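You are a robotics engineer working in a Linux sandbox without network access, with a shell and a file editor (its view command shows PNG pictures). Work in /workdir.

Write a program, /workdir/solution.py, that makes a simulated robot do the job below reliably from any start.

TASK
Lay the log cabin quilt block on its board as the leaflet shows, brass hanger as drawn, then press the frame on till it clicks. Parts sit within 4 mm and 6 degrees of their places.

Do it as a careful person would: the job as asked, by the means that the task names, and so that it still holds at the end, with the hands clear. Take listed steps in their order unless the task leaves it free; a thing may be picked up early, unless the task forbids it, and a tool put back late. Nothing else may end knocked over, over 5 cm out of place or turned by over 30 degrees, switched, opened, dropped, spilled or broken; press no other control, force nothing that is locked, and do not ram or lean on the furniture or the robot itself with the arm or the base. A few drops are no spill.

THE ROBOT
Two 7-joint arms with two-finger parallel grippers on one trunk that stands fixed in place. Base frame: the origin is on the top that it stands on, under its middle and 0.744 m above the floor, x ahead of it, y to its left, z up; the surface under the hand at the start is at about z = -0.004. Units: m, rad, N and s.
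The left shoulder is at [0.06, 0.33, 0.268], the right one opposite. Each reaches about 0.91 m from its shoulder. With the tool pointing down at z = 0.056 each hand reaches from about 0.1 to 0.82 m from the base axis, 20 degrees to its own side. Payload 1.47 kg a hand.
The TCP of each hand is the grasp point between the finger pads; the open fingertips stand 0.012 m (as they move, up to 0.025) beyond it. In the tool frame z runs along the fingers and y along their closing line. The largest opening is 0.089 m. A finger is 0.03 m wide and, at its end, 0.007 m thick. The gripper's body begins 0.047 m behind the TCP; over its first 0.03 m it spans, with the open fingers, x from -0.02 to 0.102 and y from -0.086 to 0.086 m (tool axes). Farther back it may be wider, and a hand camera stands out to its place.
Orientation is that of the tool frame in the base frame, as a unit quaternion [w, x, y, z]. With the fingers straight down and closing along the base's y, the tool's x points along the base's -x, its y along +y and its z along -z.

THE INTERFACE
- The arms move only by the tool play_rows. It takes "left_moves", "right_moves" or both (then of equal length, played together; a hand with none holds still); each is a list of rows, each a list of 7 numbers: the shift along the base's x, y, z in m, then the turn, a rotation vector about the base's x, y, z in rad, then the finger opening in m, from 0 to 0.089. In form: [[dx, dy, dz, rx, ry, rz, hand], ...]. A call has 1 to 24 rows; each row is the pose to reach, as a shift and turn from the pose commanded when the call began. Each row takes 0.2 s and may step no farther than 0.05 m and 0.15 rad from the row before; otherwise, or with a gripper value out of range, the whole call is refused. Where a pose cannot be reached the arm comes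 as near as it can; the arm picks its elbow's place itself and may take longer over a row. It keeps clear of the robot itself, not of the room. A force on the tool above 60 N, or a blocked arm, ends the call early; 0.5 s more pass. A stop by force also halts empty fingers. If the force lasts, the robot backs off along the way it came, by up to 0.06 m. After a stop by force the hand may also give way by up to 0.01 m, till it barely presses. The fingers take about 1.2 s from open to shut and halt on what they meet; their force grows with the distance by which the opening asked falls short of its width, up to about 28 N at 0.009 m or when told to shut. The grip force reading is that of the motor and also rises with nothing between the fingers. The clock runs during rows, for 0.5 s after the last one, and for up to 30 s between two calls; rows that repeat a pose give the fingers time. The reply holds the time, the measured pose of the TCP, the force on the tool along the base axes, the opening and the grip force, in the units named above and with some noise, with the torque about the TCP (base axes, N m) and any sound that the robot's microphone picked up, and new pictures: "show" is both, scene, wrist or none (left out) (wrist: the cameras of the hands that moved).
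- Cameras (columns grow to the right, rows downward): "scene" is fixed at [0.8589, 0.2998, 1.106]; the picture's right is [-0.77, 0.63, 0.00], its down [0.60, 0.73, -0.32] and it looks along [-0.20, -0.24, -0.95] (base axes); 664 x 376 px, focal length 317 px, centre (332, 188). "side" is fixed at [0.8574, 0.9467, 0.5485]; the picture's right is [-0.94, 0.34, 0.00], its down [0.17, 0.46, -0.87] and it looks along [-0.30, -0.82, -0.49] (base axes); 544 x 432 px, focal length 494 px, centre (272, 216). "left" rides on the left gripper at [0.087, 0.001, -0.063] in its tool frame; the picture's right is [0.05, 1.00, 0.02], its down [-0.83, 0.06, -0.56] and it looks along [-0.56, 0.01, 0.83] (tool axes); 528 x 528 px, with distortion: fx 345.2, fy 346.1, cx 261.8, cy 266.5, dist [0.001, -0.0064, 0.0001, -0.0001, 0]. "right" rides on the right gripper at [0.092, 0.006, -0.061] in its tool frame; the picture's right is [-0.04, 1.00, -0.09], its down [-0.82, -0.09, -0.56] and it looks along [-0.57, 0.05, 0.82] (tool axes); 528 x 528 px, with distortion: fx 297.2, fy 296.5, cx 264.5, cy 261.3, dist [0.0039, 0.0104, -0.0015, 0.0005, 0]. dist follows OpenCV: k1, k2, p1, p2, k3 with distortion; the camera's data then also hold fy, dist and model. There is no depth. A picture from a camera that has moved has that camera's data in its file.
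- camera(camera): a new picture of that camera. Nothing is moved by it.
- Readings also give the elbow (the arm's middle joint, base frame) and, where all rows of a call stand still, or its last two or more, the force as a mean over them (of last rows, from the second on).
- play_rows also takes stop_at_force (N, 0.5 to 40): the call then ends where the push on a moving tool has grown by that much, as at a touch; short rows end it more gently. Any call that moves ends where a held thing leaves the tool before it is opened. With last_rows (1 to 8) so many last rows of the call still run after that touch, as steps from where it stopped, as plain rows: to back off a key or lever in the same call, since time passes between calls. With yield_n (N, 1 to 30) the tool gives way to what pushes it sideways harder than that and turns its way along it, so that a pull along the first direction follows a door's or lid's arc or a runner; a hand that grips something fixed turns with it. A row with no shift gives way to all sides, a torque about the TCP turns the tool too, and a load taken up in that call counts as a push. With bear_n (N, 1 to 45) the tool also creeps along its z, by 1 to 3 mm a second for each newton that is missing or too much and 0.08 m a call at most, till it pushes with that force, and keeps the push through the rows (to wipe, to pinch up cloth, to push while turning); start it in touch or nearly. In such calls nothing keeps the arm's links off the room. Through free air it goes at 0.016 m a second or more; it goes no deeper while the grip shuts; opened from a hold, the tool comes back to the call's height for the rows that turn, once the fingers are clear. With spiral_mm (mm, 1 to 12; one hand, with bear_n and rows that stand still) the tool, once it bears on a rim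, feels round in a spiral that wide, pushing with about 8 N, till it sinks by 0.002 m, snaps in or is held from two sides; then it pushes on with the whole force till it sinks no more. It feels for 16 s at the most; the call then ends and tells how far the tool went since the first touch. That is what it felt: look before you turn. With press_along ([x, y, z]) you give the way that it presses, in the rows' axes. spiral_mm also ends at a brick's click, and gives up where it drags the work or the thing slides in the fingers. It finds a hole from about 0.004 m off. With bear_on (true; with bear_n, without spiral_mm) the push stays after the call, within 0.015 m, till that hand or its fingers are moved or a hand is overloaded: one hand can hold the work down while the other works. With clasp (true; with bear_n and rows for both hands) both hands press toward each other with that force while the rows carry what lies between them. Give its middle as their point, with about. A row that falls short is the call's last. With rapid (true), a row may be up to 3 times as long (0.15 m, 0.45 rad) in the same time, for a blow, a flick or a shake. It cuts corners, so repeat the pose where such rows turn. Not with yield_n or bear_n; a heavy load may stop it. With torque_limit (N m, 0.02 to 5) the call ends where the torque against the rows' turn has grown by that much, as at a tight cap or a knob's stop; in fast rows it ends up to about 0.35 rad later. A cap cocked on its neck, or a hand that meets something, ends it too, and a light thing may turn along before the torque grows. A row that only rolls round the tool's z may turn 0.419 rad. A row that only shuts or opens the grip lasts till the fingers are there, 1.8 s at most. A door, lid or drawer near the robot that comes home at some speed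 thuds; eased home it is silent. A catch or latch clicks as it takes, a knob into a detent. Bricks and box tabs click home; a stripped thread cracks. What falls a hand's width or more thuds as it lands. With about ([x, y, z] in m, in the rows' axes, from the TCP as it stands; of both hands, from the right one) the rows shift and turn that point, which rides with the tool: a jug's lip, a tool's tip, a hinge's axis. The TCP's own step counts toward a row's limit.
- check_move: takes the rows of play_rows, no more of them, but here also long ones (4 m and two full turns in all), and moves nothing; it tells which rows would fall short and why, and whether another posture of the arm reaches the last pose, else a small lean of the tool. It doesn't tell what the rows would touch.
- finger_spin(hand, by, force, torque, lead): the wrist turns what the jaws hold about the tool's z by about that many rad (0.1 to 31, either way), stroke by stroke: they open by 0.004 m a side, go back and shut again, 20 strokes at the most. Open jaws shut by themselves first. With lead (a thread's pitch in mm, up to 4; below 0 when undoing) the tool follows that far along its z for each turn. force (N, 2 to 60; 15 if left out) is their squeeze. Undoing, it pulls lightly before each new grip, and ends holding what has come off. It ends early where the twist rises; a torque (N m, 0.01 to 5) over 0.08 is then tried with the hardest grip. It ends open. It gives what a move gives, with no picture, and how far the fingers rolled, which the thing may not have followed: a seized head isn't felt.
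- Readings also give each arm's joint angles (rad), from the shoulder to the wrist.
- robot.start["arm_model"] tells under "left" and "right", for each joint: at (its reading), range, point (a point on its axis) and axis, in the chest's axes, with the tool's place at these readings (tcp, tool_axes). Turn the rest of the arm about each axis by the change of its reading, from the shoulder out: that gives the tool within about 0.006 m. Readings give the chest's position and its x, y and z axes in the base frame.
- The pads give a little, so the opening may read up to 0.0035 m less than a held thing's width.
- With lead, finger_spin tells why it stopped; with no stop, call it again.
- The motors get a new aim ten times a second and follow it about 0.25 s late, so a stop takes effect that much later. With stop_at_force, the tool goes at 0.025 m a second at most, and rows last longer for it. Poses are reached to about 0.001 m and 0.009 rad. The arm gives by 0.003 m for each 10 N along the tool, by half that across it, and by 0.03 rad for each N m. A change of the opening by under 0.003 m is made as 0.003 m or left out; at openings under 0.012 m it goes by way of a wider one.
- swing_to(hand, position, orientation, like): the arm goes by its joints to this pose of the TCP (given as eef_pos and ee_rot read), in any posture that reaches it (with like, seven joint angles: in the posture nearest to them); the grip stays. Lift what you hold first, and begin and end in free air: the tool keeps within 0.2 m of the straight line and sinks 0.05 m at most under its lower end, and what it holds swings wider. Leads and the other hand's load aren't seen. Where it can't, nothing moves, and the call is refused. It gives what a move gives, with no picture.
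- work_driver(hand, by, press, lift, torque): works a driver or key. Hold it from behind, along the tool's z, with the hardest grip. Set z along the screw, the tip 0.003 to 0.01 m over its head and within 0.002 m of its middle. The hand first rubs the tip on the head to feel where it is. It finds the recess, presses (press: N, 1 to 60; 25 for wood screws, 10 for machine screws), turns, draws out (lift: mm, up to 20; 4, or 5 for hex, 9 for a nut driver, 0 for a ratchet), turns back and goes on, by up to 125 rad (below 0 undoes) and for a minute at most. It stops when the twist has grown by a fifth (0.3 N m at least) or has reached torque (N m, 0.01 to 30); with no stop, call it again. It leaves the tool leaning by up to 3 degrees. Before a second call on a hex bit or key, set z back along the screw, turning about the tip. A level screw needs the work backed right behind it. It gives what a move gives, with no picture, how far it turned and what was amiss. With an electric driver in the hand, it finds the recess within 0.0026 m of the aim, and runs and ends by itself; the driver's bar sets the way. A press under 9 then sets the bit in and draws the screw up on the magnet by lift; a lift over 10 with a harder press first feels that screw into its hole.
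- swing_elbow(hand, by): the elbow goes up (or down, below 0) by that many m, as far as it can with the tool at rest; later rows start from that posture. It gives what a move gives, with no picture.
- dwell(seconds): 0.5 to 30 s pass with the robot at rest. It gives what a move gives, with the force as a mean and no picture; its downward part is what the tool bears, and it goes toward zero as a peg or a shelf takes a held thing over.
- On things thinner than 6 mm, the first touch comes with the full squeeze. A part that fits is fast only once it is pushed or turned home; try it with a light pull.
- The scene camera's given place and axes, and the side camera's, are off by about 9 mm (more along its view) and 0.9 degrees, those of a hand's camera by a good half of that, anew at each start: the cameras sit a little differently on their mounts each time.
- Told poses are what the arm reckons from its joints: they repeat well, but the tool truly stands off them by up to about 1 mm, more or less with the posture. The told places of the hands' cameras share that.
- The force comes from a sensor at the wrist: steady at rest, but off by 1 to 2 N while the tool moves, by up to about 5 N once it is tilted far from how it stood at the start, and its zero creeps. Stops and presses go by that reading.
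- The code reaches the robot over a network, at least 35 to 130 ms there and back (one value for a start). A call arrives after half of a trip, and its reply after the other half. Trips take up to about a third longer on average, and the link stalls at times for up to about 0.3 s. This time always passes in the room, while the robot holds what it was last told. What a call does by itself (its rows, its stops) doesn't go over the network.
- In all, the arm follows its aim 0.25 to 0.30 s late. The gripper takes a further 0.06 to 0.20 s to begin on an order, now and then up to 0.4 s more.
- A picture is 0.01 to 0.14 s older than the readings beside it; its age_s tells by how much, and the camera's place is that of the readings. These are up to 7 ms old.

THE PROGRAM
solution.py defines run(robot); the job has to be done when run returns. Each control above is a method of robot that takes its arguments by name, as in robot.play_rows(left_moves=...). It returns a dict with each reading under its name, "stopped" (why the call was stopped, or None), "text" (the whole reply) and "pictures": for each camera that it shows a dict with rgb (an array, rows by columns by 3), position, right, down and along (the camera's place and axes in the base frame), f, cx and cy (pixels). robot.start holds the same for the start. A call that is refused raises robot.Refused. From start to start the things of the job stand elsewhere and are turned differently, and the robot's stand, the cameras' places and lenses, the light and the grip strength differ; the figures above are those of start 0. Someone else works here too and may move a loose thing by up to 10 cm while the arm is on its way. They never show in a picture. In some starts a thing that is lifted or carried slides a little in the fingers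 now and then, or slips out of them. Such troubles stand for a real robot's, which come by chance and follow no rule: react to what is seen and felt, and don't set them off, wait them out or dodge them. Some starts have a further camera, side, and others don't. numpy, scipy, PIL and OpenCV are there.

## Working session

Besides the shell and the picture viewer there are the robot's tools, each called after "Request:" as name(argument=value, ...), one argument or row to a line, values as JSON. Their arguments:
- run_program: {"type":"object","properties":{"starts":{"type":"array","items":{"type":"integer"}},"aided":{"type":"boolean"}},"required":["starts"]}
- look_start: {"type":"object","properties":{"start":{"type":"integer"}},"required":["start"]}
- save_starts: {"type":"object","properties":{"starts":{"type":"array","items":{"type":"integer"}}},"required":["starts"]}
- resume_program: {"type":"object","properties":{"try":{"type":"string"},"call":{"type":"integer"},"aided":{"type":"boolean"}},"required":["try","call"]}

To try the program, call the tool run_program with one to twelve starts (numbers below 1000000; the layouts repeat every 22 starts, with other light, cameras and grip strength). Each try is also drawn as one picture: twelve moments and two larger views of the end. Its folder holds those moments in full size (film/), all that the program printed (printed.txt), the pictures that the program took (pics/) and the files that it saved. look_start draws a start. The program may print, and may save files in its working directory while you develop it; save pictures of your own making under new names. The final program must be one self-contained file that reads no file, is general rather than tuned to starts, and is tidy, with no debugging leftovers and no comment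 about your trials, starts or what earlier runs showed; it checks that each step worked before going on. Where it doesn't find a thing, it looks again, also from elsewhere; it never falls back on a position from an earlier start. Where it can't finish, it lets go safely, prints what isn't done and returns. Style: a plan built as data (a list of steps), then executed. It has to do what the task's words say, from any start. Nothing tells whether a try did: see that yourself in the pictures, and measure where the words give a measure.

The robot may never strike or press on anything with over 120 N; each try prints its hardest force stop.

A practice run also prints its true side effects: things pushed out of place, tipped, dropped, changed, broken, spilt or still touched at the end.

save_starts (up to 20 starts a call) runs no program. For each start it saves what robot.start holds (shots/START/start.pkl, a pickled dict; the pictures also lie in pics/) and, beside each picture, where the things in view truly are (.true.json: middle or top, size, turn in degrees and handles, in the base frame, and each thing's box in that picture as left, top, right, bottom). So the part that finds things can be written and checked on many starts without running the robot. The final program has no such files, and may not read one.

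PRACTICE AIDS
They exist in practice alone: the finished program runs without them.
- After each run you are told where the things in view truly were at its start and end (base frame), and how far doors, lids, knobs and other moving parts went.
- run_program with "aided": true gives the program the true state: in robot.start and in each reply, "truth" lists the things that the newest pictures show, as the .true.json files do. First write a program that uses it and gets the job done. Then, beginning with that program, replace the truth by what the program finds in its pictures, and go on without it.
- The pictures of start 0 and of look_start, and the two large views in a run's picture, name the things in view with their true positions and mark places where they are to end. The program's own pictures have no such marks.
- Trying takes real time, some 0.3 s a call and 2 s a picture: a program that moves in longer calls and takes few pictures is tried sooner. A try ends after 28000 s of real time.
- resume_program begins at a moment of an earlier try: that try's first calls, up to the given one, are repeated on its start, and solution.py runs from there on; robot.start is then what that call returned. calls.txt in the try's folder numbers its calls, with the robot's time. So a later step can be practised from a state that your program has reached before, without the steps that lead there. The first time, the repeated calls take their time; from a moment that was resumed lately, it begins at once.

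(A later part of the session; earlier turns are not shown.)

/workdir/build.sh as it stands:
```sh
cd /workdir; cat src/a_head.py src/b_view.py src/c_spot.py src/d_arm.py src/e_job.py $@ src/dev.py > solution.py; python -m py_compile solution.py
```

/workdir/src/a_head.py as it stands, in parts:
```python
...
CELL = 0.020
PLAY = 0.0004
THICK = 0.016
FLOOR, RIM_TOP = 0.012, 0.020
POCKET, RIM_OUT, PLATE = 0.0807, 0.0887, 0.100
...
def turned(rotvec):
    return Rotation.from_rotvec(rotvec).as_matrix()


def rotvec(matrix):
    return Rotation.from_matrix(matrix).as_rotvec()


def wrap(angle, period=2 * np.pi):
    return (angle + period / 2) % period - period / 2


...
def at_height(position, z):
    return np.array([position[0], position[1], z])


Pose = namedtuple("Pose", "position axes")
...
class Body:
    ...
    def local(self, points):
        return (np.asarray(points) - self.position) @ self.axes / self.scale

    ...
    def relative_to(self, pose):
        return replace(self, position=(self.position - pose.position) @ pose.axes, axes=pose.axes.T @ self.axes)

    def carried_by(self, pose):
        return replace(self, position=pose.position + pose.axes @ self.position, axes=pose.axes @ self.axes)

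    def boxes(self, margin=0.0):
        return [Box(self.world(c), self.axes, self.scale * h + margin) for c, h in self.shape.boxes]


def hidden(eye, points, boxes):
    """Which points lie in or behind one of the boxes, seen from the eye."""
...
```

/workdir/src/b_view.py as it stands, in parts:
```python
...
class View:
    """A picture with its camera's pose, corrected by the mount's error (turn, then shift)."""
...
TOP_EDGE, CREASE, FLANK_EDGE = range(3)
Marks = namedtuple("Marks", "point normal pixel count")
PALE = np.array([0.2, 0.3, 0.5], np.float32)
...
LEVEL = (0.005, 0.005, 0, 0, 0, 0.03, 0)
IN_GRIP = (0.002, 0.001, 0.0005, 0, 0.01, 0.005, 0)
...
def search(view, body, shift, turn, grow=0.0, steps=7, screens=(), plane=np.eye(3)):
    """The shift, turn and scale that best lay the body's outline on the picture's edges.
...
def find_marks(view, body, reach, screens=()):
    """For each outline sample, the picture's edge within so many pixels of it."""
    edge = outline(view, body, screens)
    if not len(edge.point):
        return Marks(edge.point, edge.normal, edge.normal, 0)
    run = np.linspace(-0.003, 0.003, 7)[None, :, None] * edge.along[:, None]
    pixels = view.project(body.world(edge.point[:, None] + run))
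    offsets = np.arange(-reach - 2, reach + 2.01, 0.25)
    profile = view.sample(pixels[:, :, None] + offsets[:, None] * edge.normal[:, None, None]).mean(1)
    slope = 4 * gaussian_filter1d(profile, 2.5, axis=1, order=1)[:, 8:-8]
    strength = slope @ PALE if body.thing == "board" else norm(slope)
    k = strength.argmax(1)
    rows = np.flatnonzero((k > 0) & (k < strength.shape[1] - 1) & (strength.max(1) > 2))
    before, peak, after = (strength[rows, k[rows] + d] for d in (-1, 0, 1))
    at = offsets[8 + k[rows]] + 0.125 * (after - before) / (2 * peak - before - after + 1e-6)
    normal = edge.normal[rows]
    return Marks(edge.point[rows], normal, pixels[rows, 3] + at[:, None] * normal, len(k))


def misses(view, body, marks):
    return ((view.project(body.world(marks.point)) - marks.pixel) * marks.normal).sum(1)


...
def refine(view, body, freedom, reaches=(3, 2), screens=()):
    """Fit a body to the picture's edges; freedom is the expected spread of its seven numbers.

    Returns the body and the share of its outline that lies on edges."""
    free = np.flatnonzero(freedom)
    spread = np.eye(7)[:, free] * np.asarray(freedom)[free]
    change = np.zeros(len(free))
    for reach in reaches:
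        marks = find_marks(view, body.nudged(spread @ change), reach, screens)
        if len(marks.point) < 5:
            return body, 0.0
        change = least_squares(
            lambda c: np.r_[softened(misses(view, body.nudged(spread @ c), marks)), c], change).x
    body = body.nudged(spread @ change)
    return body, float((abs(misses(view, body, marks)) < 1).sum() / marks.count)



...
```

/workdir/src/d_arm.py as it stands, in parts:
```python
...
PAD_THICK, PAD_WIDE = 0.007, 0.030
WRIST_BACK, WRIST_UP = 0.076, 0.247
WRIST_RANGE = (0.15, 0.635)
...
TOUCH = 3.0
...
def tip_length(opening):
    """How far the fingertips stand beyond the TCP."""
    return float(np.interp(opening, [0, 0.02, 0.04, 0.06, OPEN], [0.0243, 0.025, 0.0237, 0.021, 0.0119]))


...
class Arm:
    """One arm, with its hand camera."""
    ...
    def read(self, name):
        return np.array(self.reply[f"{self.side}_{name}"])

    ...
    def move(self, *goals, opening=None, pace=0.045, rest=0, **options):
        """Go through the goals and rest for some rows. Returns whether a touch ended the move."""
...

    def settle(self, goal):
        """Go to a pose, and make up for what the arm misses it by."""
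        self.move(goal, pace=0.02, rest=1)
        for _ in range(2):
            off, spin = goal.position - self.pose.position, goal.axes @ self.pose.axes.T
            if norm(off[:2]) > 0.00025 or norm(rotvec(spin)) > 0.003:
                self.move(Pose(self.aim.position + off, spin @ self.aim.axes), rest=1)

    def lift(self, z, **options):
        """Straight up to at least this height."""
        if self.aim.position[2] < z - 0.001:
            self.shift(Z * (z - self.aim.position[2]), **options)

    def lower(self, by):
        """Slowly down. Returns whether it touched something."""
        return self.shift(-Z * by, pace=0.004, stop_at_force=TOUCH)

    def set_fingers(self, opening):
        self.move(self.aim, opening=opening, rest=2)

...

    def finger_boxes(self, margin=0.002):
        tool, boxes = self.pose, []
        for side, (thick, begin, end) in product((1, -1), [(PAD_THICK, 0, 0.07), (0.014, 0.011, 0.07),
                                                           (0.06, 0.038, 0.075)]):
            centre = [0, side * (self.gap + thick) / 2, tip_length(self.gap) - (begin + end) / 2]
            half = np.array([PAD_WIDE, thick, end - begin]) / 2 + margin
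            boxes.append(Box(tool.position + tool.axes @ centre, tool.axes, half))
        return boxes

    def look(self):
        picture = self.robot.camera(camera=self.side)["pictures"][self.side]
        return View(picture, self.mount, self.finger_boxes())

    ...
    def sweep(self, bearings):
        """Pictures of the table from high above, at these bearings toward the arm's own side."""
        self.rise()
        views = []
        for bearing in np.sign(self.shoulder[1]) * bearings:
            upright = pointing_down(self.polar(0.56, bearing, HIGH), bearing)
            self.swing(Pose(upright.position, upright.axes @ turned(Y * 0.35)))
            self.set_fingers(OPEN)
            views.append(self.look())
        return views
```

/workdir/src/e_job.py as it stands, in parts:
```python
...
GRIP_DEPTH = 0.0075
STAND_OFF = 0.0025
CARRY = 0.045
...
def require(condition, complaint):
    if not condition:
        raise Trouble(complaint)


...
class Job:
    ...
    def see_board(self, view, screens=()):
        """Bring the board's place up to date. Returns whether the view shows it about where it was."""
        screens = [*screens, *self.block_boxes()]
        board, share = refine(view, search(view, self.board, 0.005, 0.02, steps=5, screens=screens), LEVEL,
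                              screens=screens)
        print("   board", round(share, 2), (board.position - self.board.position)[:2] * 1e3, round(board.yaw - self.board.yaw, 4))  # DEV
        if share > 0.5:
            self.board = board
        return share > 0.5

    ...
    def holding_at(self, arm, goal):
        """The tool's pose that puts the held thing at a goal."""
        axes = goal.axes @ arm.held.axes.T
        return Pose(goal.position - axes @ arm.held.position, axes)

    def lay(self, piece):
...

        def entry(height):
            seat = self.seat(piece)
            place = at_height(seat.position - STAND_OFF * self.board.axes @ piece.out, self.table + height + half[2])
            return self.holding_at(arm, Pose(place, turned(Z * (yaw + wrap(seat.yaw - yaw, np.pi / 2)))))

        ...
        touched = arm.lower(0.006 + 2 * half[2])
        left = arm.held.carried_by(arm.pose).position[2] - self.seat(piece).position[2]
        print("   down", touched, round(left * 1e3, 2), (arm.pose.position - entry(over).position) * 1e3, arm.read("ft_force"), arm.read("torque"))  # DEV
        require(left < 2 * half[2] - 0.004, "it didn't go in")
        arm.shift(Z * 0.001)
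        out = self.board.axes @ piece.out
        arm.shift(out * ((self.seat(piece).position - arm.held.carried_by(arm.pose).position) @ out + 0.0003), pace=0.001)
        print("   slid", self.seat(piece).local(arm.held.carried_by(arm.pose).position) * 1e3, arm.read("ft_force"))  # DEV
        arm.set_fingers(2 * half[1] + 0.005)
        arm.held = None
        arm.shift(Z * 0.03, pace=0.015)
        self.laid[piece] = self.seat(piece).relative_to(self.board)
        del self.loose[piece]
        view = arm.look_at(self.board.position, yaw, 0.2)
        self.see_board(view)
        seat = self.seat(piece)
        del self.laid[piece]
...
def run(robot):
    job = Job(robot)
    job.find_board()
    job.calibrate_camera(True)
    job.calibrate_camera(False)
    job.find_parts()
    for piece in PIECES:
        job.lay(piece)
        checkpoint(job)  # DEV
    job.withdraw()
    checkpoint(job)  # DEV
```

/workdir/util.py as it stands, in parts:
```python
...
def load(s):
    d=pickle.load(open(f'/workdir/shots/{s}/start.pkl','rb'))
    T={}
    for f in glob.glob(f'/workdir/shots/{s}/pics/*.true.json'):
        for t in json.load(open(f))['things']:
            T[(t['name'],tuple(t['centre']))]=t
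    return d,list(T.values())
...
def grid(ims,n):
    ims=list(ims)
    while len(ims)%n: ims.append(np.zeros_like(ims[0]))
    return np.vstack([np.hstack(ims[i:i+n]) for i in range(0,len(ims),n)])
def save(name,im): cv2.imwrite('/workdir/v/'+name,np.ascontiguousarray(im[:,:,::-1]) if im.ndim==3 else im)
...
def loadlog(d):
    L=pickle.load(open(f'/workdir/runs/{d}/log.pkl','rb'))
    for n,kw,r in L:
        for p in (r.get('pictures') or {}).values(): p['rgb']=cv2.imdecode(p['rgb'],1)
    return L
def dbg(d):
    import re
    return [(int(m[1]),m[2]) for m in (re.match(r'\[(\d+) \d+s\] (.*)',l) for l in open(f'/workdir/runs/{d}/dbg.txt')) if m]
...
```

Request:
run_program(
  starts=[0,7,4],
  aided=true,
)

```text
start 0: the program ran to its end; ended at 179 s after 109 calls; force stops 0; side effects: block is still touched; picture: runs/009_start0/film.png
truly, at the start (base frame, m): hearth square middle [0.629, -0.373, 0.009], turned 26.0 degrees; quilt strip middle [0.536, 0.537, 0.005], turned -121.0 degrees; quilt strip middle [0.636, 0.264, 0.008], turned 119.0 degrees; quilt strip middle [0.522, -0.21, 0.009], turned -82.0 degrees; quilt strip middle [0.683, -0.257, 0.009], turned -101.0 degrees; quilt strip middle [0.457, -0.383, 0.009], turned 87.0 degrees; quilt strip middle [0.695, -0.376, 0.009], turned -68.0 degrees; quilt strip middle [0.447, -0.23, 0.009], turned 99.0 degrees; quilt strip middle [0.523, -0.334, 0.009], turned -88.0 degrees; quilt strip middle [0.633, 0.384, 0.008], turned -83.0 degrees; quilt strip middle [0.628, -0.253, 0.009], turned -88.0 degrees; quilt strip middle [0.587, 0.298, 0.008], turned -97.0 degrees; quilt strip middle [0.562, -0.308, 0.009], turned -91.0 degrees; block frame middle [0.444, 0.367, 0.012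], turned -94.0 degrees; backing board middle [0.501, 0.002, 0.007], turned 93.0 degrees; leaflet middle [0.25, -0.281, 0.129], turned 99.0 degrees
truly, at the end (base frame, m): hearth square middle [0.629, -0.373, 0.009], turned 26.0 degrees; quilt strip middle [0.536, 0.537, 0.005], turned -121.0 degrees; quilt strip middle [0.636, 0.264, 0.008], turned 119.0 degrees; quilt strip middle [0.523, -0.21, 0.009], turned -82.0 degrees; quilt strip middle [0.683, -0.257, 0.009], turned -101.0 degrees; quilt strip middle [0.457, -0.383, 0.009], turned 87.0 degrees; quilt strip middle [0.695, -0.376, 0.009], turned -68.0 degrees; quilt strip middle [0.447, -0.23, 0.009], turned 99.0 degrees; quilt strip middle [0.523, -0.334, 0.009], turned -88.0 degrees; quilt strip middle [0.633, 0.384, 0.008], turned -83.0 degrees; quilt strip middle [0.629, -0.253, 0.009], turned -88.0 degrees; quilt strip middle [0.511, -0.07, 0.033], turned -177.0 degrees; quilt strip middle [0.59, 0.007, 0.017], turned -87.0 degrees; block frame middle [0.444, 0.367, 0.012], turned -94.0 degrees; backing board middle [0.503, 0.001, 0.007], turned 93.0 degrees; strip tray middle [0.578, -0.305, 0.002], turned 90.0 degrees
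real 255  -0.0842 -5.3149] [-0.4  0.1  0.2] [-0.01 -0.06  0.  ]
[109 179s] TROUBLE it didn't go in

start 7: the program ran to its end; ended at 205 s after 127 calls; force stops 0; side effects: the hand isn't clear of block; picture: runs/009_start7/film.png
truly, at the start (base frame, m): hearth square middle [0.603, -0.382, 0.012], turned 99.0 degrees; quilt strip middle [0.586, 0.43, 0.012], turned 136.0 degrees; quilt strip middle [0.501, -0.196, 0.012], turned -93.0 degrees; quilt strip middle [0.625, 0.345, 0.012], turned 61.0 degrees; quilt strip middle [0.46, -0.337, 0.012], turned -99.0 degrees; quilt strip middle [0.68, -0.246, 0.012], turned -101.0 degrees; quilt strip middle [0.45, -0.213, 0.012], turned -88.0 degrees; quilt strip middle [0.672, -0.366, 0.012], turned 87.0 degrees; quilt strip middle [0.626, 0.504, 0.008], turned 180.0 degrees; quilt strip middle [0.511, -0.329, 0.012], turned -92.0 degrees; quilt strip middle [0.578, 0.319, 0.012], turned 87.0 degrees; quilt strip middle [0.607, -0.257, 0.012], turned -99.0 degrees; quilt strip middle [0.561, -0.318, 0.012], turned -98.0 degrees; block frame middle [0.443, 0.337, 0.015], turned -88.0 degrees; strip tray middle [0.561, -0.293, 0.005], turned 84.0 degrees; backing board middle [0.578, -0.014, 0.01], turned 151.0 degrees
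truly, at the end (base frame, m): hearth square middle [0.603, -0.382, 0.012], turned 99.0 degrees; quilt strip middle [0.586, 0.43, 0.012], turned 136.0 degrees; quilt strip middle [0.502, -0.196, 0.012], turned -93.0 degrees; quilt strip middle [0.625, 0.345, 0.012], turned 61.0 degrees; quilt strip middle [0.46, -0.337, 0.012], turned -99.0 degrees; quilt strip middle [0.68, -0.246, 0.012], turned -101.0 degrees; quilt strip middle [0.45, -0.213, 0.012], turned -88.0 degrees; quilt strip middle [0.672, -0.366, 0.012], turned 87.0 degrees; quilt strip middle [0.626, 0.504, 0.008], turned 180.0 degrees; quilt strip middle [0.511, -0.329, 0.012], turned -92.0 degrees; quilt strip middle [0.574, 0.289, 0.012], turned 87.0 degrees; quilt strip middle [0.643, -0.049, 0.021], turned -119.0 degrees; quilt strip middle [0.62, 0.061, 0.021], turned 151.0 degrees; block frame middle [0.443, 0.337, 0.015], turned -88.0 degrees; frame tray middle [0.496, 0.339, 0.006], turned 92.0 degrees; backing board middle [0.578, -0.014, 0.01], turned 151.0 degrees
real 286    hover 0.39 [0.4647 2.3284 0.    ] 0.0002
[127 205s] TROUBLE it isn't under the fingers

start 4: the program ran to its end; ended at 183 s after 110 calls; force stops 0; side effects: block is still touched; picture: runs/009_start4/film.png
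truly, at the start (base frame, m): hearth square middle [0.614, -0.399, 0.008], turned 162.0 degrees; quilt strip middle [0.593, 0.54, 0.004], turned -170.0 degrees; quilt strip middle [0.521, -0.214, 0.008], turned 119.0 degrees; quilt strip middle [0.651, 0.257, 0.008], turned 77.0 degrees; quilt strip middle [0.449, -0.381, 0.008], turned -63.0 degrees; quilt strip middle [0.682, -0.257, 0.008], turned -126.0 degrees; quilt strip middle [0.456, -0.229, 0.008], turned 103.0 degrees; quilt strip middle [0.672, -0.389, 0.008], turned -111.0 degrees; quilt strip middle [0.508, -0.333, 0.008], turned 77.0 degrees; quilt strip middle [0.624, 0.414, 0.008], turned -96.0 degrees; quilt strip middle [0.617, -0.277, 0.008], turned -99.0 degrees; quilt strip middle [0.571, 0.321, 0.008], turned -97.0 degrees; quilt strip middle [0.569, -0.28, 0.008], turned -90.0 degrees; block frame middle [0.449, 0.341, 0.011], turned -96.0 degrees; leaflet middle [0.235, -0.33, 0.129], turned 99.0 degrees; backing board middle [0.514, 0.033, 0.006], turned 55.0 degrees
truly, at the end (base frame, m): hearth square middle [0.614, -0.399, 0.008], turned 162.0 degrees; quilt strip middle [0.593, 0.54, 0.004], turned -170.0 degrees; quilt strip middle [0.521, -0.214, 0.008], turned 119.0 degrees; quilt strip middle [0.651, 0.257, 0.008], turned 77.0 degrees; quilt strip middle [0.449, -0.381, 0.008], turned -63.0 degrees; quilt strip middle [0.682, -0.257, 0.008], turned -126.0 degrees; quilt strip middle [0.456, -0.229, 0.008], turned 103.0 degrees; quilt strip middle [0.672, -0.389, 0.008], turned -111.0 degrees; quilt strip middle [0.508, -0.333, 0.008], turned 77.0 degrees; quilt strip middle [0.624, 0.414, 0.008], turned -96.0 degrees; quilt strip middle [0.617, -0.277, 0.008], turned -99.0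 degrees; quilt strip middle [0.479, -0.023, 0.031], turned 145.0 degrees; quilt strip middle [0.579, -0.012, 0.016], turned -124.0 degrees; block frame middle [0.449, 0.341, 0.011], turned -96.0 degrees; backing board middle [0.515, 0.033, 0.006], turned 55.0 degrees; strip tray middle [0.563, -0.3, 0.002], turned 84.0 degrees
real 266 21   0.2924 -3.2362] [ 0.   0.  -0.1] [0.01 0.01 0.01]
[110 183s] TROUBLE it didn't go in
```

```bash
cd /workdir && grep -v "cal \[" runs/009_start0/dbg.txt | cut -c1-130; for s in 7 4; do echo; sed -n '/LAY purple 7/,$p' runs/009_start$s/dbg.txt | cut -c1-130; done
```

```text
[22 31s] board 1.17025625705719 [0.513  0.0052 0.    ]
[39 64s] mount [ 0.0098  0.0019 -0.0002 -0.0016  0.0001  0.0079] [ 0.5138  0.0023 -0.004 ] 1.0557486036722175 0.2538078946148478
[39 64s] hanger [0.0198 0.2627 0.0115 0.013 ]
[55 90s] mount [ 0.0073  0.0084  0.01   -0.0006  0.0031 -0.0026] [ 0.5144  0.0025 -0.004 ] 1.054882690765135 0.2100685599301358
[55 90s] hanger [0.0209 0.2415 0.0211 0.0197]
[55 90s] purple 8 x 1 piece 0.97 [ 0.564  -0.3079  0.0077]
[55 90s] purple 7 x 1 piece 0.97 [0.589  0.2971 0.0079]
[55 90s] yellow 7 x 1 piece 0.99 [ 0.6285 -0.2521  0.007 ]
[55 90s] yellow 6 x 1 piece 0.99 [0.6344 0.382  0.0063]
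[55 90s] blue 6 x 1 piece 0.96 [ 0.5232 -0.3335  0.0064]
[55 90s] blue 5 x 1 piece 0.92 [ 0.4476 -0.2298  0.0078]
[55 90s] pink 5 x 1 piece 1.0 [ 0.6964 -0.374   0.0058]
[55 90s] pink 4 x 1 piece 1.0 [ 0.4575 -0.3829  0.0075]
[55 90s] teal 4 x 1 piece 1.0 [ 0.6844 -0.2569  0.0086]
[55 90s] teal 3 x 1 piece 1.0 [ 0.5233 -0.2108  0.0055]
[55 90s] cream 3 x 1 piece 1.0 [0.6367 0.2633 0.0043]
[55 90s] cream 2 x 1 piece 1.0 [0.5373 0.5359 0.004 ]
[55 90s] red 2 x 2 piece 1.0 [ 0.6302 -0.3724  0.0073]
[55 90s] frame 0.76 [0.4454 0.3669 0.0006]
[55 90s] LAY purple 8 x 1 piece
[59 112s]    close right 1.0 [ 0.5626 -0.3088  0.0074] [-0.0015 -0.001  -0.0003]
[62 118s]    top 1.29 4.3
[65 121s]    hover 0.69 [-0.1161  0.0116  0.    ] -0.0081
[65 121s]    fabric 1.9 1.2
[68 125s]    gap 0.0208 0.020675700738996643 [-0.0855 -0.4333 25.5704]
[71 130s]    held 0.86 [ 0.2267 -0.1243  0.0968] [-0.     -0.0044 -0.0007]
[71 130s]    board 0.91 [-0.1608 -0.2258] 0.0006
[74 133s]    off [-0.1371  0.4689  0.164 ] [-0.0012 -0.0026 -0.0007]
[75 133s]    held 0.67 [ 0.0266 -0.1494  0.0828] [0.     0.0027 0.0023]
[75 133s]    board 0.86 [0.1338 0.1012] 0.0001
[78 136s]    off [ 0.2815 -0.3371 -0.3485] [ 0.0088 -0.001   0.0001]
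[79 138s]    down True 0.93 [  0.0815  -0.2371 -19.9485] [ 0.1 -0.4  0.8] [ 0.05  0.04 -0.03]
[81 140s]    slid [0.0367 0.5898 1.3563] [-0.7 -1.   0.3]
[86 146s]    board 0.91 [-0.0109  0.2325] -0.0012
[86 146s]    fabric 1.2 0.5
[86 146s]    laid 0.86 [0.0078 0.4864 0.    ] -0.0015 True
[86 146s] LAY purple 7 x 1 piece
[91 157s]    close left 1.0 [0.5875 0.2975 0.0077] [-0.0015  0.0004 -0.0002]
[94 162s]    top 0.25 3.53
[97 165s]    hover 0.78 [0.3536 0.3167 0.    ] -0.0019
[97 165s]    fabric 1.9 1.4
[100 169s]    gap 0.0208 0.020675700738996643 [ 0.2893  0.0132 25.6392]
[103 173s]    held 0.85 [-0.1774  0.2545  0.5428] [-0.      0.0032  0.0059]
[103 173s]    board 1.0 [-0.371  -0.5159] -0.0002
[106 177s]    off [0.1138 0.8111 0.666 ] [ 0.0068 -0.0024 -0.007 ]
[107 177s]    held 0.92 [-0.0117 -0.1703 -0.5503] [ 0.     -0.0108 -0.0016]
[107 177s]    board 1.0 [2.981  0.1901] -0.0015
[108 178s]    off [-0.0354 -0.1842  0.0851] [0.001  0.0007 0.0008]
[109 179s]    down True 15.56 [-0.3354 -0.0842 -5.3149] [-0.4  0.1  0.2] [-0.01 -0.06  0.  ]
[109 179s] TROUBLE it didn't go in

[85 145s] LAY purple 7 x 1 piece
[89 154s]    close right 0.99 [ 0.6066 -0.2575  0.0112] [-0.0014 -0.0004  0.0012]
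[92 160s]    top 0.24 3.86
[95 162s]    hover 0.82 [-0.0023  0.0479  0.    ] -0.0031
[95 162s]    fabric 2.0 1.7
[98 166s]    gap 0.0208 0.020527650975430283 [ 0.2557  0.5538 25.5032]
[101 170s]    held 0.89 [0.0008 0.508  0.1695] [-0.     -0.0022 -0.0037]
[101 170s]    board 0.96 [0.1461 0.071 ] 0.0007
[104 173s]    off [0.4915 0.6464 0.7096] [-0.0041  0.0019 -0.0011]
[105 173s]    held 0.89 [-0.0833 -0.1899 -0.538 ] [ 0.     -0.0009  0.0001]
[105 173s]    board 0.91 [ 0.06   -0.0619] -0.001
[108 176s]    off [-0.6072 -0.1313  0.0461] [-0.0033  0.0015 -0.    ]
[109 178s]    down True -0.3 [ -0.7072   0.2687 -21.0539] [-0.5 -0.4  1.2] [ 0.05 -0.02  0.03]
[111 180s]    slid [-0.9665  0.0073  0.2889] [-0.6  0.2  0. ]
[116 185s]    board 0.89 [-0.0491  0.0625] 0.0003
[116 185s]    fabric 1.4 0.5
[116 185s]    laid 0.75 [-0.1774  0.2686  0.    ] -0.0017 True
[116 185s] LAY yellow 7 x 1 piece
[121 196s]    close left 1.0 [0.5777 0.3194 0.0105] [-0.0005 -0.0009 -0.0004]
[124 202s]    top 1.3 4.28
[127 205s]    hover 0.39 [0.4647 2.3284 0.    ] 0.0002
[127 205s] TROUBLE it isn't under the fingers

[85 147s] LAY purple 7 x 1 piece
[90 158s]    close left 0.98 [0.5718 0.3208 0.0076] [-0.0005  0.0019  0.0014]
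[93 164s]    top 0.53 4.12
[96 167s]    hover 0.78 [0.12   0.6188 0.    ] -0.0071
[96 167s]    fabric 1.8 1.3
[99 171s]    gap 0.0192 0.018993081322615676 [-0.7299  0.1336 24.5503]
[102 176s]    held 0.87 [-0.0555 -0.0489  0.6839] [ 0.     -0.0009  0.0004]
[102 176s]    board 0.97 [-0.1771 -0.1453] 0.0022
[105 179s]    off [ 0.3337 -1.2013 -0.352 ] [ 0.0004 -0.0002 -0.0015]
[106 179s]    held 0.8 [-0.5436  0.3831 -0.2985] [-0.     -0.0039 -0.0001]
[106 179s]    board 0.97 [0.1272 0.1557] -0.0002
[109 182s]    off [-0.079  -0.3076 -0.0362] [ 0.0025  0.0037 -0.0013]
[110 183s]    down True 16.27 [ 0.321   0.2924 -3.2362] [ 0.   0.  -0.1] [0.01 0.01 0.01]
[110 183s] TROUBLE it didn't go in
```

```bash
cd /workdir && cat > calls.py <<'EOF'
from util import *
import sys
from scipy.spatial.transform import Rotation as Ro
np.set_printoptions(precision=2,suppress=True,linewidth=200)
L=pickle.load(open(f'/workdir/runs/{sys.argv[1]}/log.pkl','rb')); prev=None
for i,(n,kw,r) in enumerate(L):
    if int(sys.argv[2])<=i<=int(sys.argv[3]):
        if n=='play_rows':
            s='left' if 'left_moves' in kw else 'right'; rows=np.array(kw[s+'_moves']); R=lambda q:Ro.from_quat(np.roll(q[s+'_ee_rot'],-1))
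            print(i,r['time'],len(rows),rows[-1]*1e3,'->',(np.array(r[s+'_eef_pos'])-prev[s+'_eef_pos'])*1e3,(R(r)*R(prev).inv()).as_rotvec()*1e3,r[s+'_ft_force'],(r['stopped'] or '')[:30])
            if len(sys.argv)>4: print('     ',r['text'].split('time:')[0][:300], r[s+'_joint angles'])
        else: print(i,n)
    if 'left_eef_pos' in r: prev=r
EOF
python calls.py 009_start0 90 109; python calls.py 009_start4 101 110;python calls.py 009_start0 103 106 v
```

```text
90 156.7 8 [   0.      0.   -234.13    0.      0.      0.     89.  ] -> [   0.2   -1.4 -234.4] [0.3  5.65 0.  ] [0.2, 0.4, 0.1] 
91 camera
92 159.3 3 [0. 0. 0. 0. 0. 0. 0.] -> [0.1 0.2 0.4] [0. 0. 0.] [-0.3, 0.1, 0.3] 
93 160.5 3 [ -2.56  -9.58 -95.42   0.     0.   -13.76   0.  ] -> [ -2.1 -10.  -95.6] [-0.31 -5.65 -8.47] [-0.1, 0.1, 0.5] 
94 162.0 5 [  0.   0. -20.   0.   0.   0.   0.] -> [ -0.1   0.2 -10. ] [ 0.16  2.82 -0.  ] [0.0, 0.0, 0.4] stopped in row 5 (left hand): 
95 162.8 1 [-0.  0.  5.  0.  0.  0.  0.] -> [-0.3 -0.2  5.5] [-0.16 -2.82  0.  ] [0.3, 0.4, 0.2] 
96 164.6 3 [-0.    0.    0.    0.    0.    0.   26.68] -> [ 0.   0.  -0.1] [ 0.   -0.   -2.82] [0.0, 0.4, 0.5] 
97 camera
98 165.8 2 [-0.48  0.58 -0.73 -0.   -0.   -1.87 26.68] -> [-0.9  0.8 -1.4] [0. 0. 0.] [-0.3, 0.7, 0.2] 
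99 167.0 3 [  0.     0.   -11.5    0.     0.     0.    26.68] -> [  0.5  -0.2 -11.2] [0. 0. 0.] [-0.2, 0.1, 0.4] 
100 168.6 3 [ 0.    0.    0.    0.    0.    0.   14.68] -> [ 0.1 -0.1  0.1] [0. 0. 0.] [-0.4, 0.1, 0.7] 
101 169.8 3 [ 0.    0.   41.47  0.    0.    0.   14.68] -> [-0.2  0.7 41.5] [0. 0. 0.] [-0.6, -0.2, 0.0] 
102 173.4 15 [  -79.26  -368.02     0.13    -2.11    -2.23 -1390.32    14.68] -> [ -79.4 -368.9    0.3] [    0.3     -2.27 -1390.73] [-0.3, -0.1, 0.0] 
103 camera
104 174.6 2 [ -0.27  -0.78 -12.04   0.19  -3.22  -6.11  14.68] -> [ -0.4   0.2 -13. ] [ 0.01 -0.01 -6.06] [-0.1, 0.1, 0.3] 
105 175.6 2 [ 0.59 -0.51  0.63  1.31 -1.44 -2.95 14.68] -> [ 0.9 -1.2  1.3] [0. 0. 0.] [-0.2, 0.0, 0.0] 
106 176.6 2 [-0.31  0.69 -0.67  1.31 -1.44 -2.95 14.68] -> [-0.2  1.5  0. ] [ 8.12 -3.79 -9.98] [-0.1, -0.1, -0.2] 
107 camera
108 177.8 2 [ 2.88  0.22  0.61 -3.21 13.66  6.   14.68] -> [ 3.  -0.6  0. ] [-6.36 13.83  8.  ] [-0.4, 0.3, 0.0] 
109 179.1 6 [  0.     0.   -22.88   0.    -0.     0.    14.68] -> [-0.3  0.1 -5.4] [ 2.    0.06 -0.01] [-0.4, 0.1, 0.2] stopped in row 4 (left hand): 
101 175.7 16 [  -91.9   -343.98    -0.38     1.57    -3.01 -2053.08    12.99] -> [ -91.4 -343.5   -0.7] [   -0.7     -1.08 -2054.16] [-0.2, 0.0, -0.1] 
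102 camera
103 176.9 2 [  0.02  -0.25 -14.53   0.49   0.71   1.9   12.99] -> [ -0.1   0.  -14.1] [ 1.91 -0.6   0.  ] [-0.1, 0.1, -0.1] 
104 177.9 2 [ 0.27 -0.7   0.15 -2.28  0.79  1.45 12.99] -> [ 0.1 -0.3  0.1] [-1.91  0.6  -0.  ] [-0.1, 0.0, -0.1] 
105 179.0 2 [ 0.17 -0.4   0.05 -0.38  0.2   1.45 12.99] -> [ 0.5 -1.6 -0.3] [0. 0. 0.] [-0.2, 0.1, -0.1] 
106 camera
107 180.2 2 [-0.02  0.6   0.08  4.88  2.2  -3.06 12.99] -> [0.3 0.9 0.9] [0. 0. 0.] [-0.3, 0.1, -0.1] 
108 181.2 2 [-0.22 -0.19 -0.26  1.85  3.38  1.3  12.99] -> [-0.3 -0.6 -0.4] [4.31 7.03 0.  ] [-0.2, 0.2, -0.2] 
109 182.2 2 [ 0.08  0.41  0.14 -2.46 -3.66  1.29 12.99] -> [0.  0.1 0.1] [0. 0. 0.] [-0.2, 0.2, -0.1] 
110 183.4 6 [  0.     0.   -21.5    0.     0.    -0.    12.99] -> [ 0.4  0.6 -3.2] [0. 0. 0.] [0.0, 0.0, -0.1] stopped in row 3 (left hand): 
103 camera
104 174.6 2 [ -0.27  -0.78 -12.04   0.19  -3.22  -6.11  14.68] -> [ -0.4   0.2 -13. ] [ 0.01 -0.01 -6.06] [-0.1, 0.1, 0.3] 
       [0.419, 0.661, 0.377, 1.653, -0.295, 0.88, 0.97]
105 175.6 2 [ 0.59 -0.51  0.63  1.31 -1.44 -2.95 14.68] -> [ 0.9 -1.2  1.3] [0. 0. 0.] [-0.2, 0.0, 0.0] 
       [0.421, 0.663, 0.377, 1.646, -0.295, 0.885, 0.969]
106 176.6 2 [-0.31  0.69 -0.67  1.31 -1.44 -2.95 14.68] -> [-0.2  1.5  0. ] [ 8.12 -3.79 -9.98] [-0.1, -0.1, -0.2] 
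       [0.424, 0.66, 0.374, 1.651, -0.304, 0.885, 0.967]
```

```bash
cd /workdir && python -c "
from util import *
L=loadlog('009_start0'); M=loadlog('009_start4')
g=lambda L,i:list(L[i][2]['pictures'].values())[0]['rgb']
save('a.png',grid([g(L,103),g(L,107),g(M,106)],3))
for LL,I in((L,(86,103,107)),(M,(85,102,106))):
  for i in I: print(i,[(t['name'][:5],t['centre'],t['yaw']) for t in LL[i][2]['truth'] if t['name']=='backing board' or t['size'][0]>.13 and abs(t['centre'][1])<.1], list(LL[i][2]['pictures'].values())[0]['along'])
"
```

```text
86 [('quilt', [0.589, 0.007, 0.017], -87.0), ('backi', [0.502, 0.002, 0.007], 93.0)] [ 0.085  -0.5639 -0.8215]
103 [('quilt', [0.508, -0.07, 0.05], -176.0), ('quilt', [0.589, 0.007, 0.017], -87.0), ('backi', [0.502, 0.002, 0.007], 93.0)] [-0.5547 -0.0479 -0.8306]
107 [('quilt', [0.508, -0.07, 0.038], -177.0), ('quilt', [0.589, 0.007, 0.017], -87.0), ('backi', [0.502, 0.002, 0.007], 93.0)] [-0.5513 -0.0326 -0.8338]
85 [('quilt', [0.579, -0.011, 0.016], -124.0), ('backi', [0.515, 0.033, 0.006], 55.0)] [-0.2142 -0.4115 -0.8859]
102 [('quilt', [0.479, -0.022, 0.049], 145.0), ('quilt', [0.579, -0.011, 0.016], -124.0), ('backi', [0.515, 0.033, 0.006], 55.0)] [-0.4333  0.3061 -0.8477]
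106 [('quilt', [0.479, -0.024, 0.034], 145.0), ('quilt', [0.579, -0.011, 0.016], -124.0), ('backi', [0.515, 0.033, 0.006], 55.0)] [-0.4337  0.3064 -0.8473]
```

View /workdir/v/a.png

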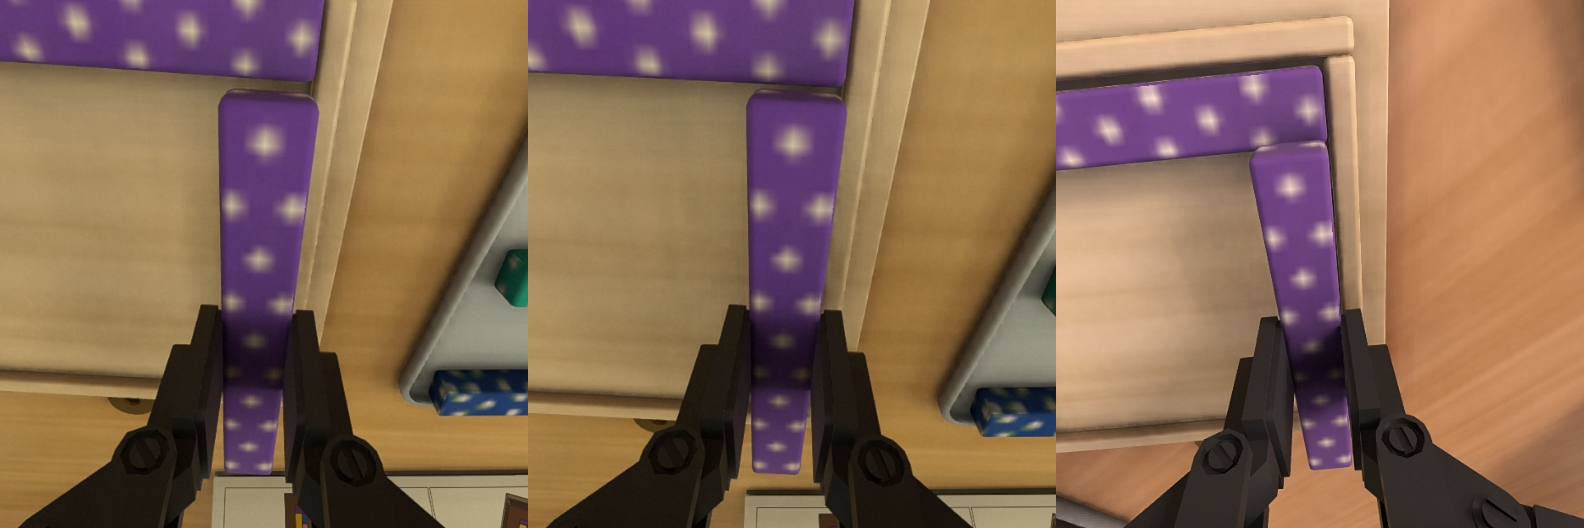

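```bash
cd /workdir && python - <<'EOF'
s=open('src/d_arm.py').read()
old=s[s.index("    def settle("):s.index("    def lift(")]
s=s.replace(old,'')
s=s.replace("""        for side, (thick, begin, end) in product((1, -1), [(PAD_THICK, 0, 0.07), (0.014, 0.011, 0.07),
                                                           (0.06, 0.038, 0.075)]):
            centre = [0, side * (self.gap + thick) / 2, tip_length(self.gap) - (begin + end) / 2]
            half = np.array([PAD_WIDE, thick, end - begin]) / 2 + margin""","""        for side, (begin, thick) in product((1, -1), FINGER_PROFILE):
            centre = [0, side * (self.gap + thick) / 2, tip_length(self.gap) - (begin + 0.075) / 2]
            half = np.array([PAD_WIDE, thick, 0.075 - begin]) / 2 + margin""")
s=s.replace("WRIST_BACK,","# A finger's thickness from so far behind its tip.\nFINGER_PROFILE = [(0.0, PAD_THICK), (0.011, 0.014), (0.04, 0.025), (0.048, 0.04), (0.056, 0.06)]\nWRIST_BACK,",1)
open('src/d_arm.py','w').write(s)

s=open('src/b_view.py').read()
s=s.replace('"point normal pixel count"','"point normal pixel share"')
s=s.replace("return Marks(edge.point, edge.normal, edge.normal, 0)","return Marks(edge.point, edge.normal, edge.normal, edge.normal)")
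s=s.replace("    return Marks(edge.point[rows], normal, pixels[rows, 3] + at[:, None] * normal, len(k))","""    runs = abs(edge.along[:, :2])
    share = runs[rows] / np.maximum(runs.sum(0), 4)
    return Marks(edge.point[rows], normal, pixels[rows, 3] + at[:, None] * normal, share)""")
s=s.replace("    Returns the body and the share of its outline that lies on edges.","    Returns the body and the share of its outline that lies on edges (lengthwise or crosswise, the lesser).")
s=s.replace("float((abs(misses(view, body, marks)) < 1).sum() / marks.count)","float(marks.share[abs(misses(view, body, marks)) < 1.3].sum(0).min())")
open('src/b_view.py','w').write(s)

s=open('src/e_job.py').read()
old=s[s.index("        def entry(height):"):s.index("        arm.set_fingers(2 * half[1] + 0.005)")]
s=s.replace(old,'''        def over_seat(height, ahead=0.0, out=0.0, tilt=0.0):
            seat = self.seat(piece)
            outward = self.board.axes @ piece.out
            forward = np.cross(Z, outward)
            corner, spin = forward * half[0] - Z * half[2], turned(-tilt * outward)
            place = seat.position + height * Z + ahead * forward + out * outward + corner - spin @ corner
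            return self.holding_at(arm, Pose(place, spin @ turned(Z * (yaw + wrap(seat.yaw - yaw, np.pi / 2)))))

        place = at_height(self.board.position + 0.02 * turned(Z * yaw)[:, 0], self.table + CARRY + half[2])
        arm.move(self.holding_at(arm, Pose(place, turned(Z * yaw))), pace=0.03, rest=1)
        wall = (THICK if self.laid else RIM_TOP - FLOOR) * self.scale
        tilt = 0.0035 / half[0]
        slack = (POCKET - (8 - piece.length) * (CELL - PLAY) / 2) * self.scale - half[0]
        for k in range(2):
            view = arm.look()
            was = arm.held.carried_by(arm.pose)
            held, share = refine(view, was, IN_GRIP, (5, 2))
            print("   held", round(share, 2), was.local(held.position) * 1e3, rotvec(was.axes.T @ held.axes))  # DEV
            arm.held = held.relative_to(arm.pose)
            self.see_board(view, held.boxes(0.002))
            if k == 0:
                arm.move(over_seat(wall + 0.012, slack - STAND_OFF, -STAND_OFF, tilt), pace=0.03, rest=1)
        arm.move(over_seat(wall + 0.004, slack - STAND_OFF, -STAND_OFF, tilt))
        require(not arm.lower(0.0075), "its first end didn't go in")
        arm.move(over_seat(wall - 0.0035, slack + NUDGE, -STAND_OFF, tilt), pace=0.002)
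        print("   pushed", arm.read("ft_force"))  # DEV
        arm.move(over_seat(wall - 0.0035, slack + NUDGE, -STAND_OFF), over_seat(wall - 0.0055, NUDGE, -STAND_OFF),
                 over_seat(-0.003, NUDGE, -STAND_OFF), pace=0.002, stop_at_force=TOUCH)
        left = arm.held.carried_by(arm.pose).position[2] - self.seat(piece).position[2]
        print("   down", round(left * 1e3, 2), arm.read("ft_force"), arm.read("torque"))  # DEV
        require(left < wall - 0.0045, "it didn't go in")
        arm.move(over_seat(left + 0.001, NUDGE, -STAND_OFF), over_seat(left + 0.001, NUDGE, NUDGE), pace=0.002)
        print("   slid", self.seat(piece).local(arm.held.carried_by(arm.pose).position) * 1e3, arm.read("ft_force"))  # DEV
''')
s=s.replace("STAND_OFF = 0.0025","STAND_OFF = 0.0035\nNUDGE = 0.0008")
s=s.replace("""refine(view, search(view, self.board, 0.005, 0.02, steps=5, screens=screens), LEVEL,
                              screens=screens)""","refine(view, self.board, LEVEL, (6, 3, 2), screens)")
s=s.replace("""        job.lay(piece)
""","""        for attempt in range(3):
            try:
                job.lay(piece)
                break
            except Trouble as trouble:
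                print("RETRY", trouble)
                if any(arm.held for arm in job.arms) or attempt == 2:
                    raise
""")
open('src/e_job.py','w').write(s)
EOF
sh build.sh
cat >> util.py <<'EOF'
def code():
    return ''.join(open('/workdir/src/'+f).read() for f in('a_head.py','b_view.py','c_spot.py','d_arm.py','e_job.py'))+'''
np.set_printoptions(precision=4,suppress=True,linewidth=200)
class _R: pass
def mounts(run):
    L=pickle.load(open(f'/workdir/runs/{run}/log.pkl','rb')); M={}
    for i,t in dbg(run):
        if t.startswith('mount'):
            j=max(k for k in range(i+1) if L[k][0]=='camera'); M[L[j][1]['camera']]=np.array(t.split('[')[1].split(']')[0].split(),float)
    return M
def view_of(L,i,M={}):
    side=L[i][1]['camera']; r=_R(); r.start=L[0][2]; a=Arm(r,side); a.reply=next(L[k][2] for k in range(i,-1,-1) if 'left_eef_pos' in L[k][2])
    v=View(L[i][2]['pictures'][side],M.get(side,np.zeros(6)),a.finger_boxes()); v.arm=a; return v
'''
EOF
python - <<'EOF'
from util import *
exec(code())
ims=[]
for run,I in(('009_start0',(103,86,71)),):
    L=loadlog(run); M=mounts(run)
    for i in list(I)+[k for k in range(23) if L[k][0]=='camera']:
        v=view_of(L,i,M); p=v.picture; u,w=np.meshgrid(np.arange(528),np.arange(528))
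        pts=v.eye+np.stack([(u-p['cx'])/p['f'],(w-p['cy'])/p['fy'],u*0+1],-1)@v.axes.T
        h=hidden(v.eye,pts,v.screens).astype(np.uint8); im=p['rgb'].copy(); cv2.drawContours(im,cv2.findContours(h,1,1)[0],-1,(0,255,0),1); ims.append(cv2.resize(im,(400,400),interpolation=cv2.INTER_AREA))
save('a.png',grid(ims,3))
EOF
```

```text
(no output)
```

View /workdir/v/a.png

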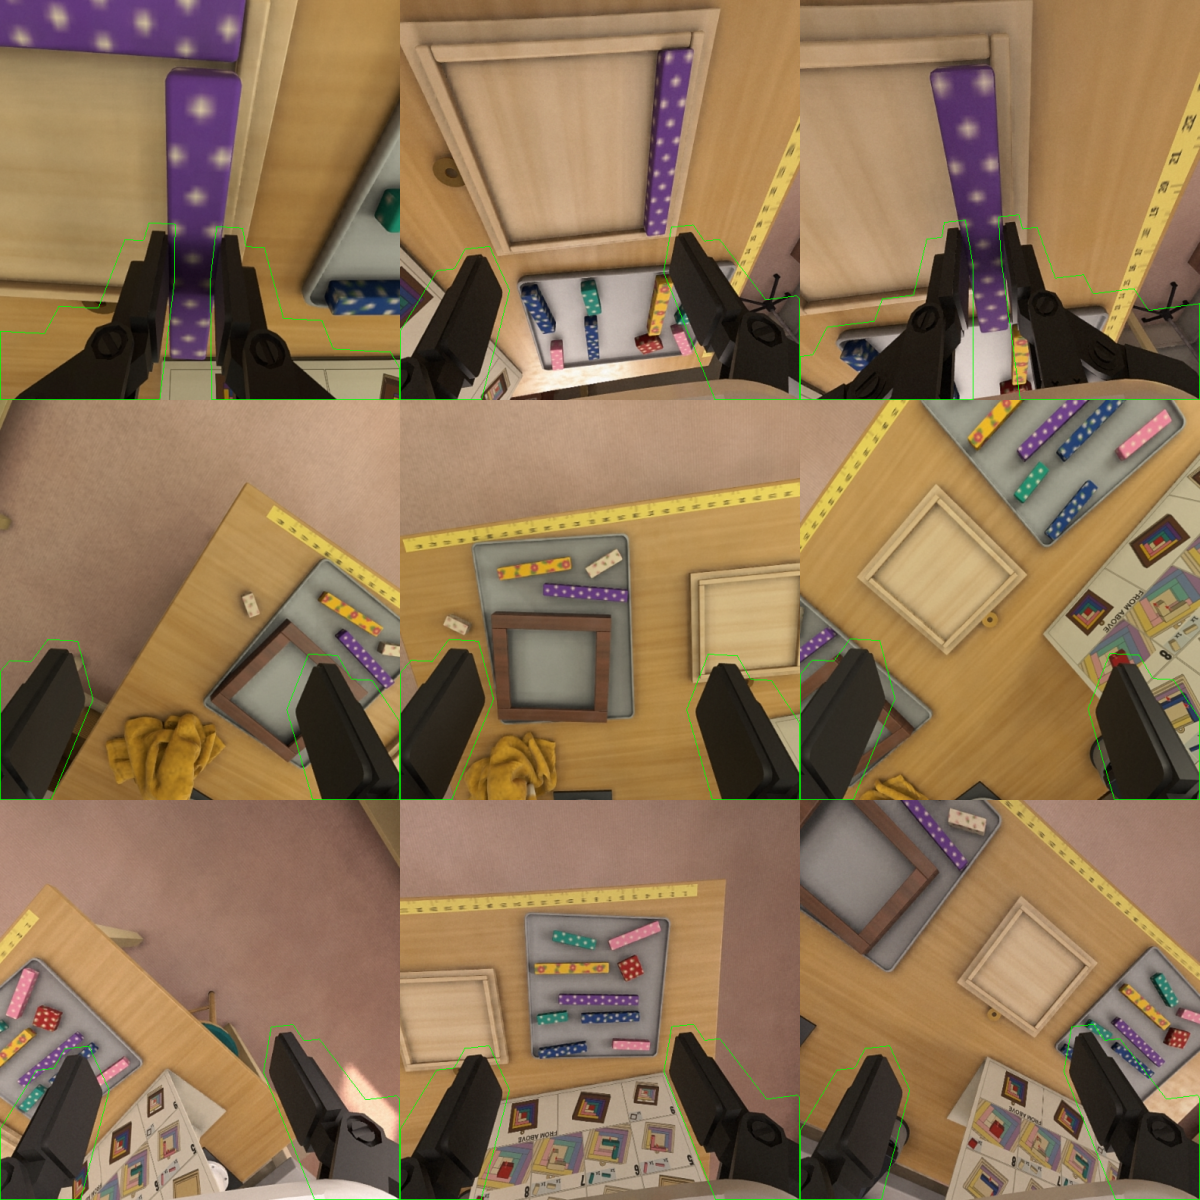

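```bash
cd /workdir && sed -i 's/(0.04, 0.025), (0.048, 0.04), (0.056, 0.06)/(0.05, 0.022), (0.057, 0.035), (0.064, 0.06)/; s/def finger_boxes(self, margin=0.002)/def finger_boxes(self, margin=0.001)/; s/self.polar(0.56, bearing, HIGH)/self.polar(0.52, bearing, HIGH)/' src/d_arm.py && sh build.sh
```

```text
(no output)
```

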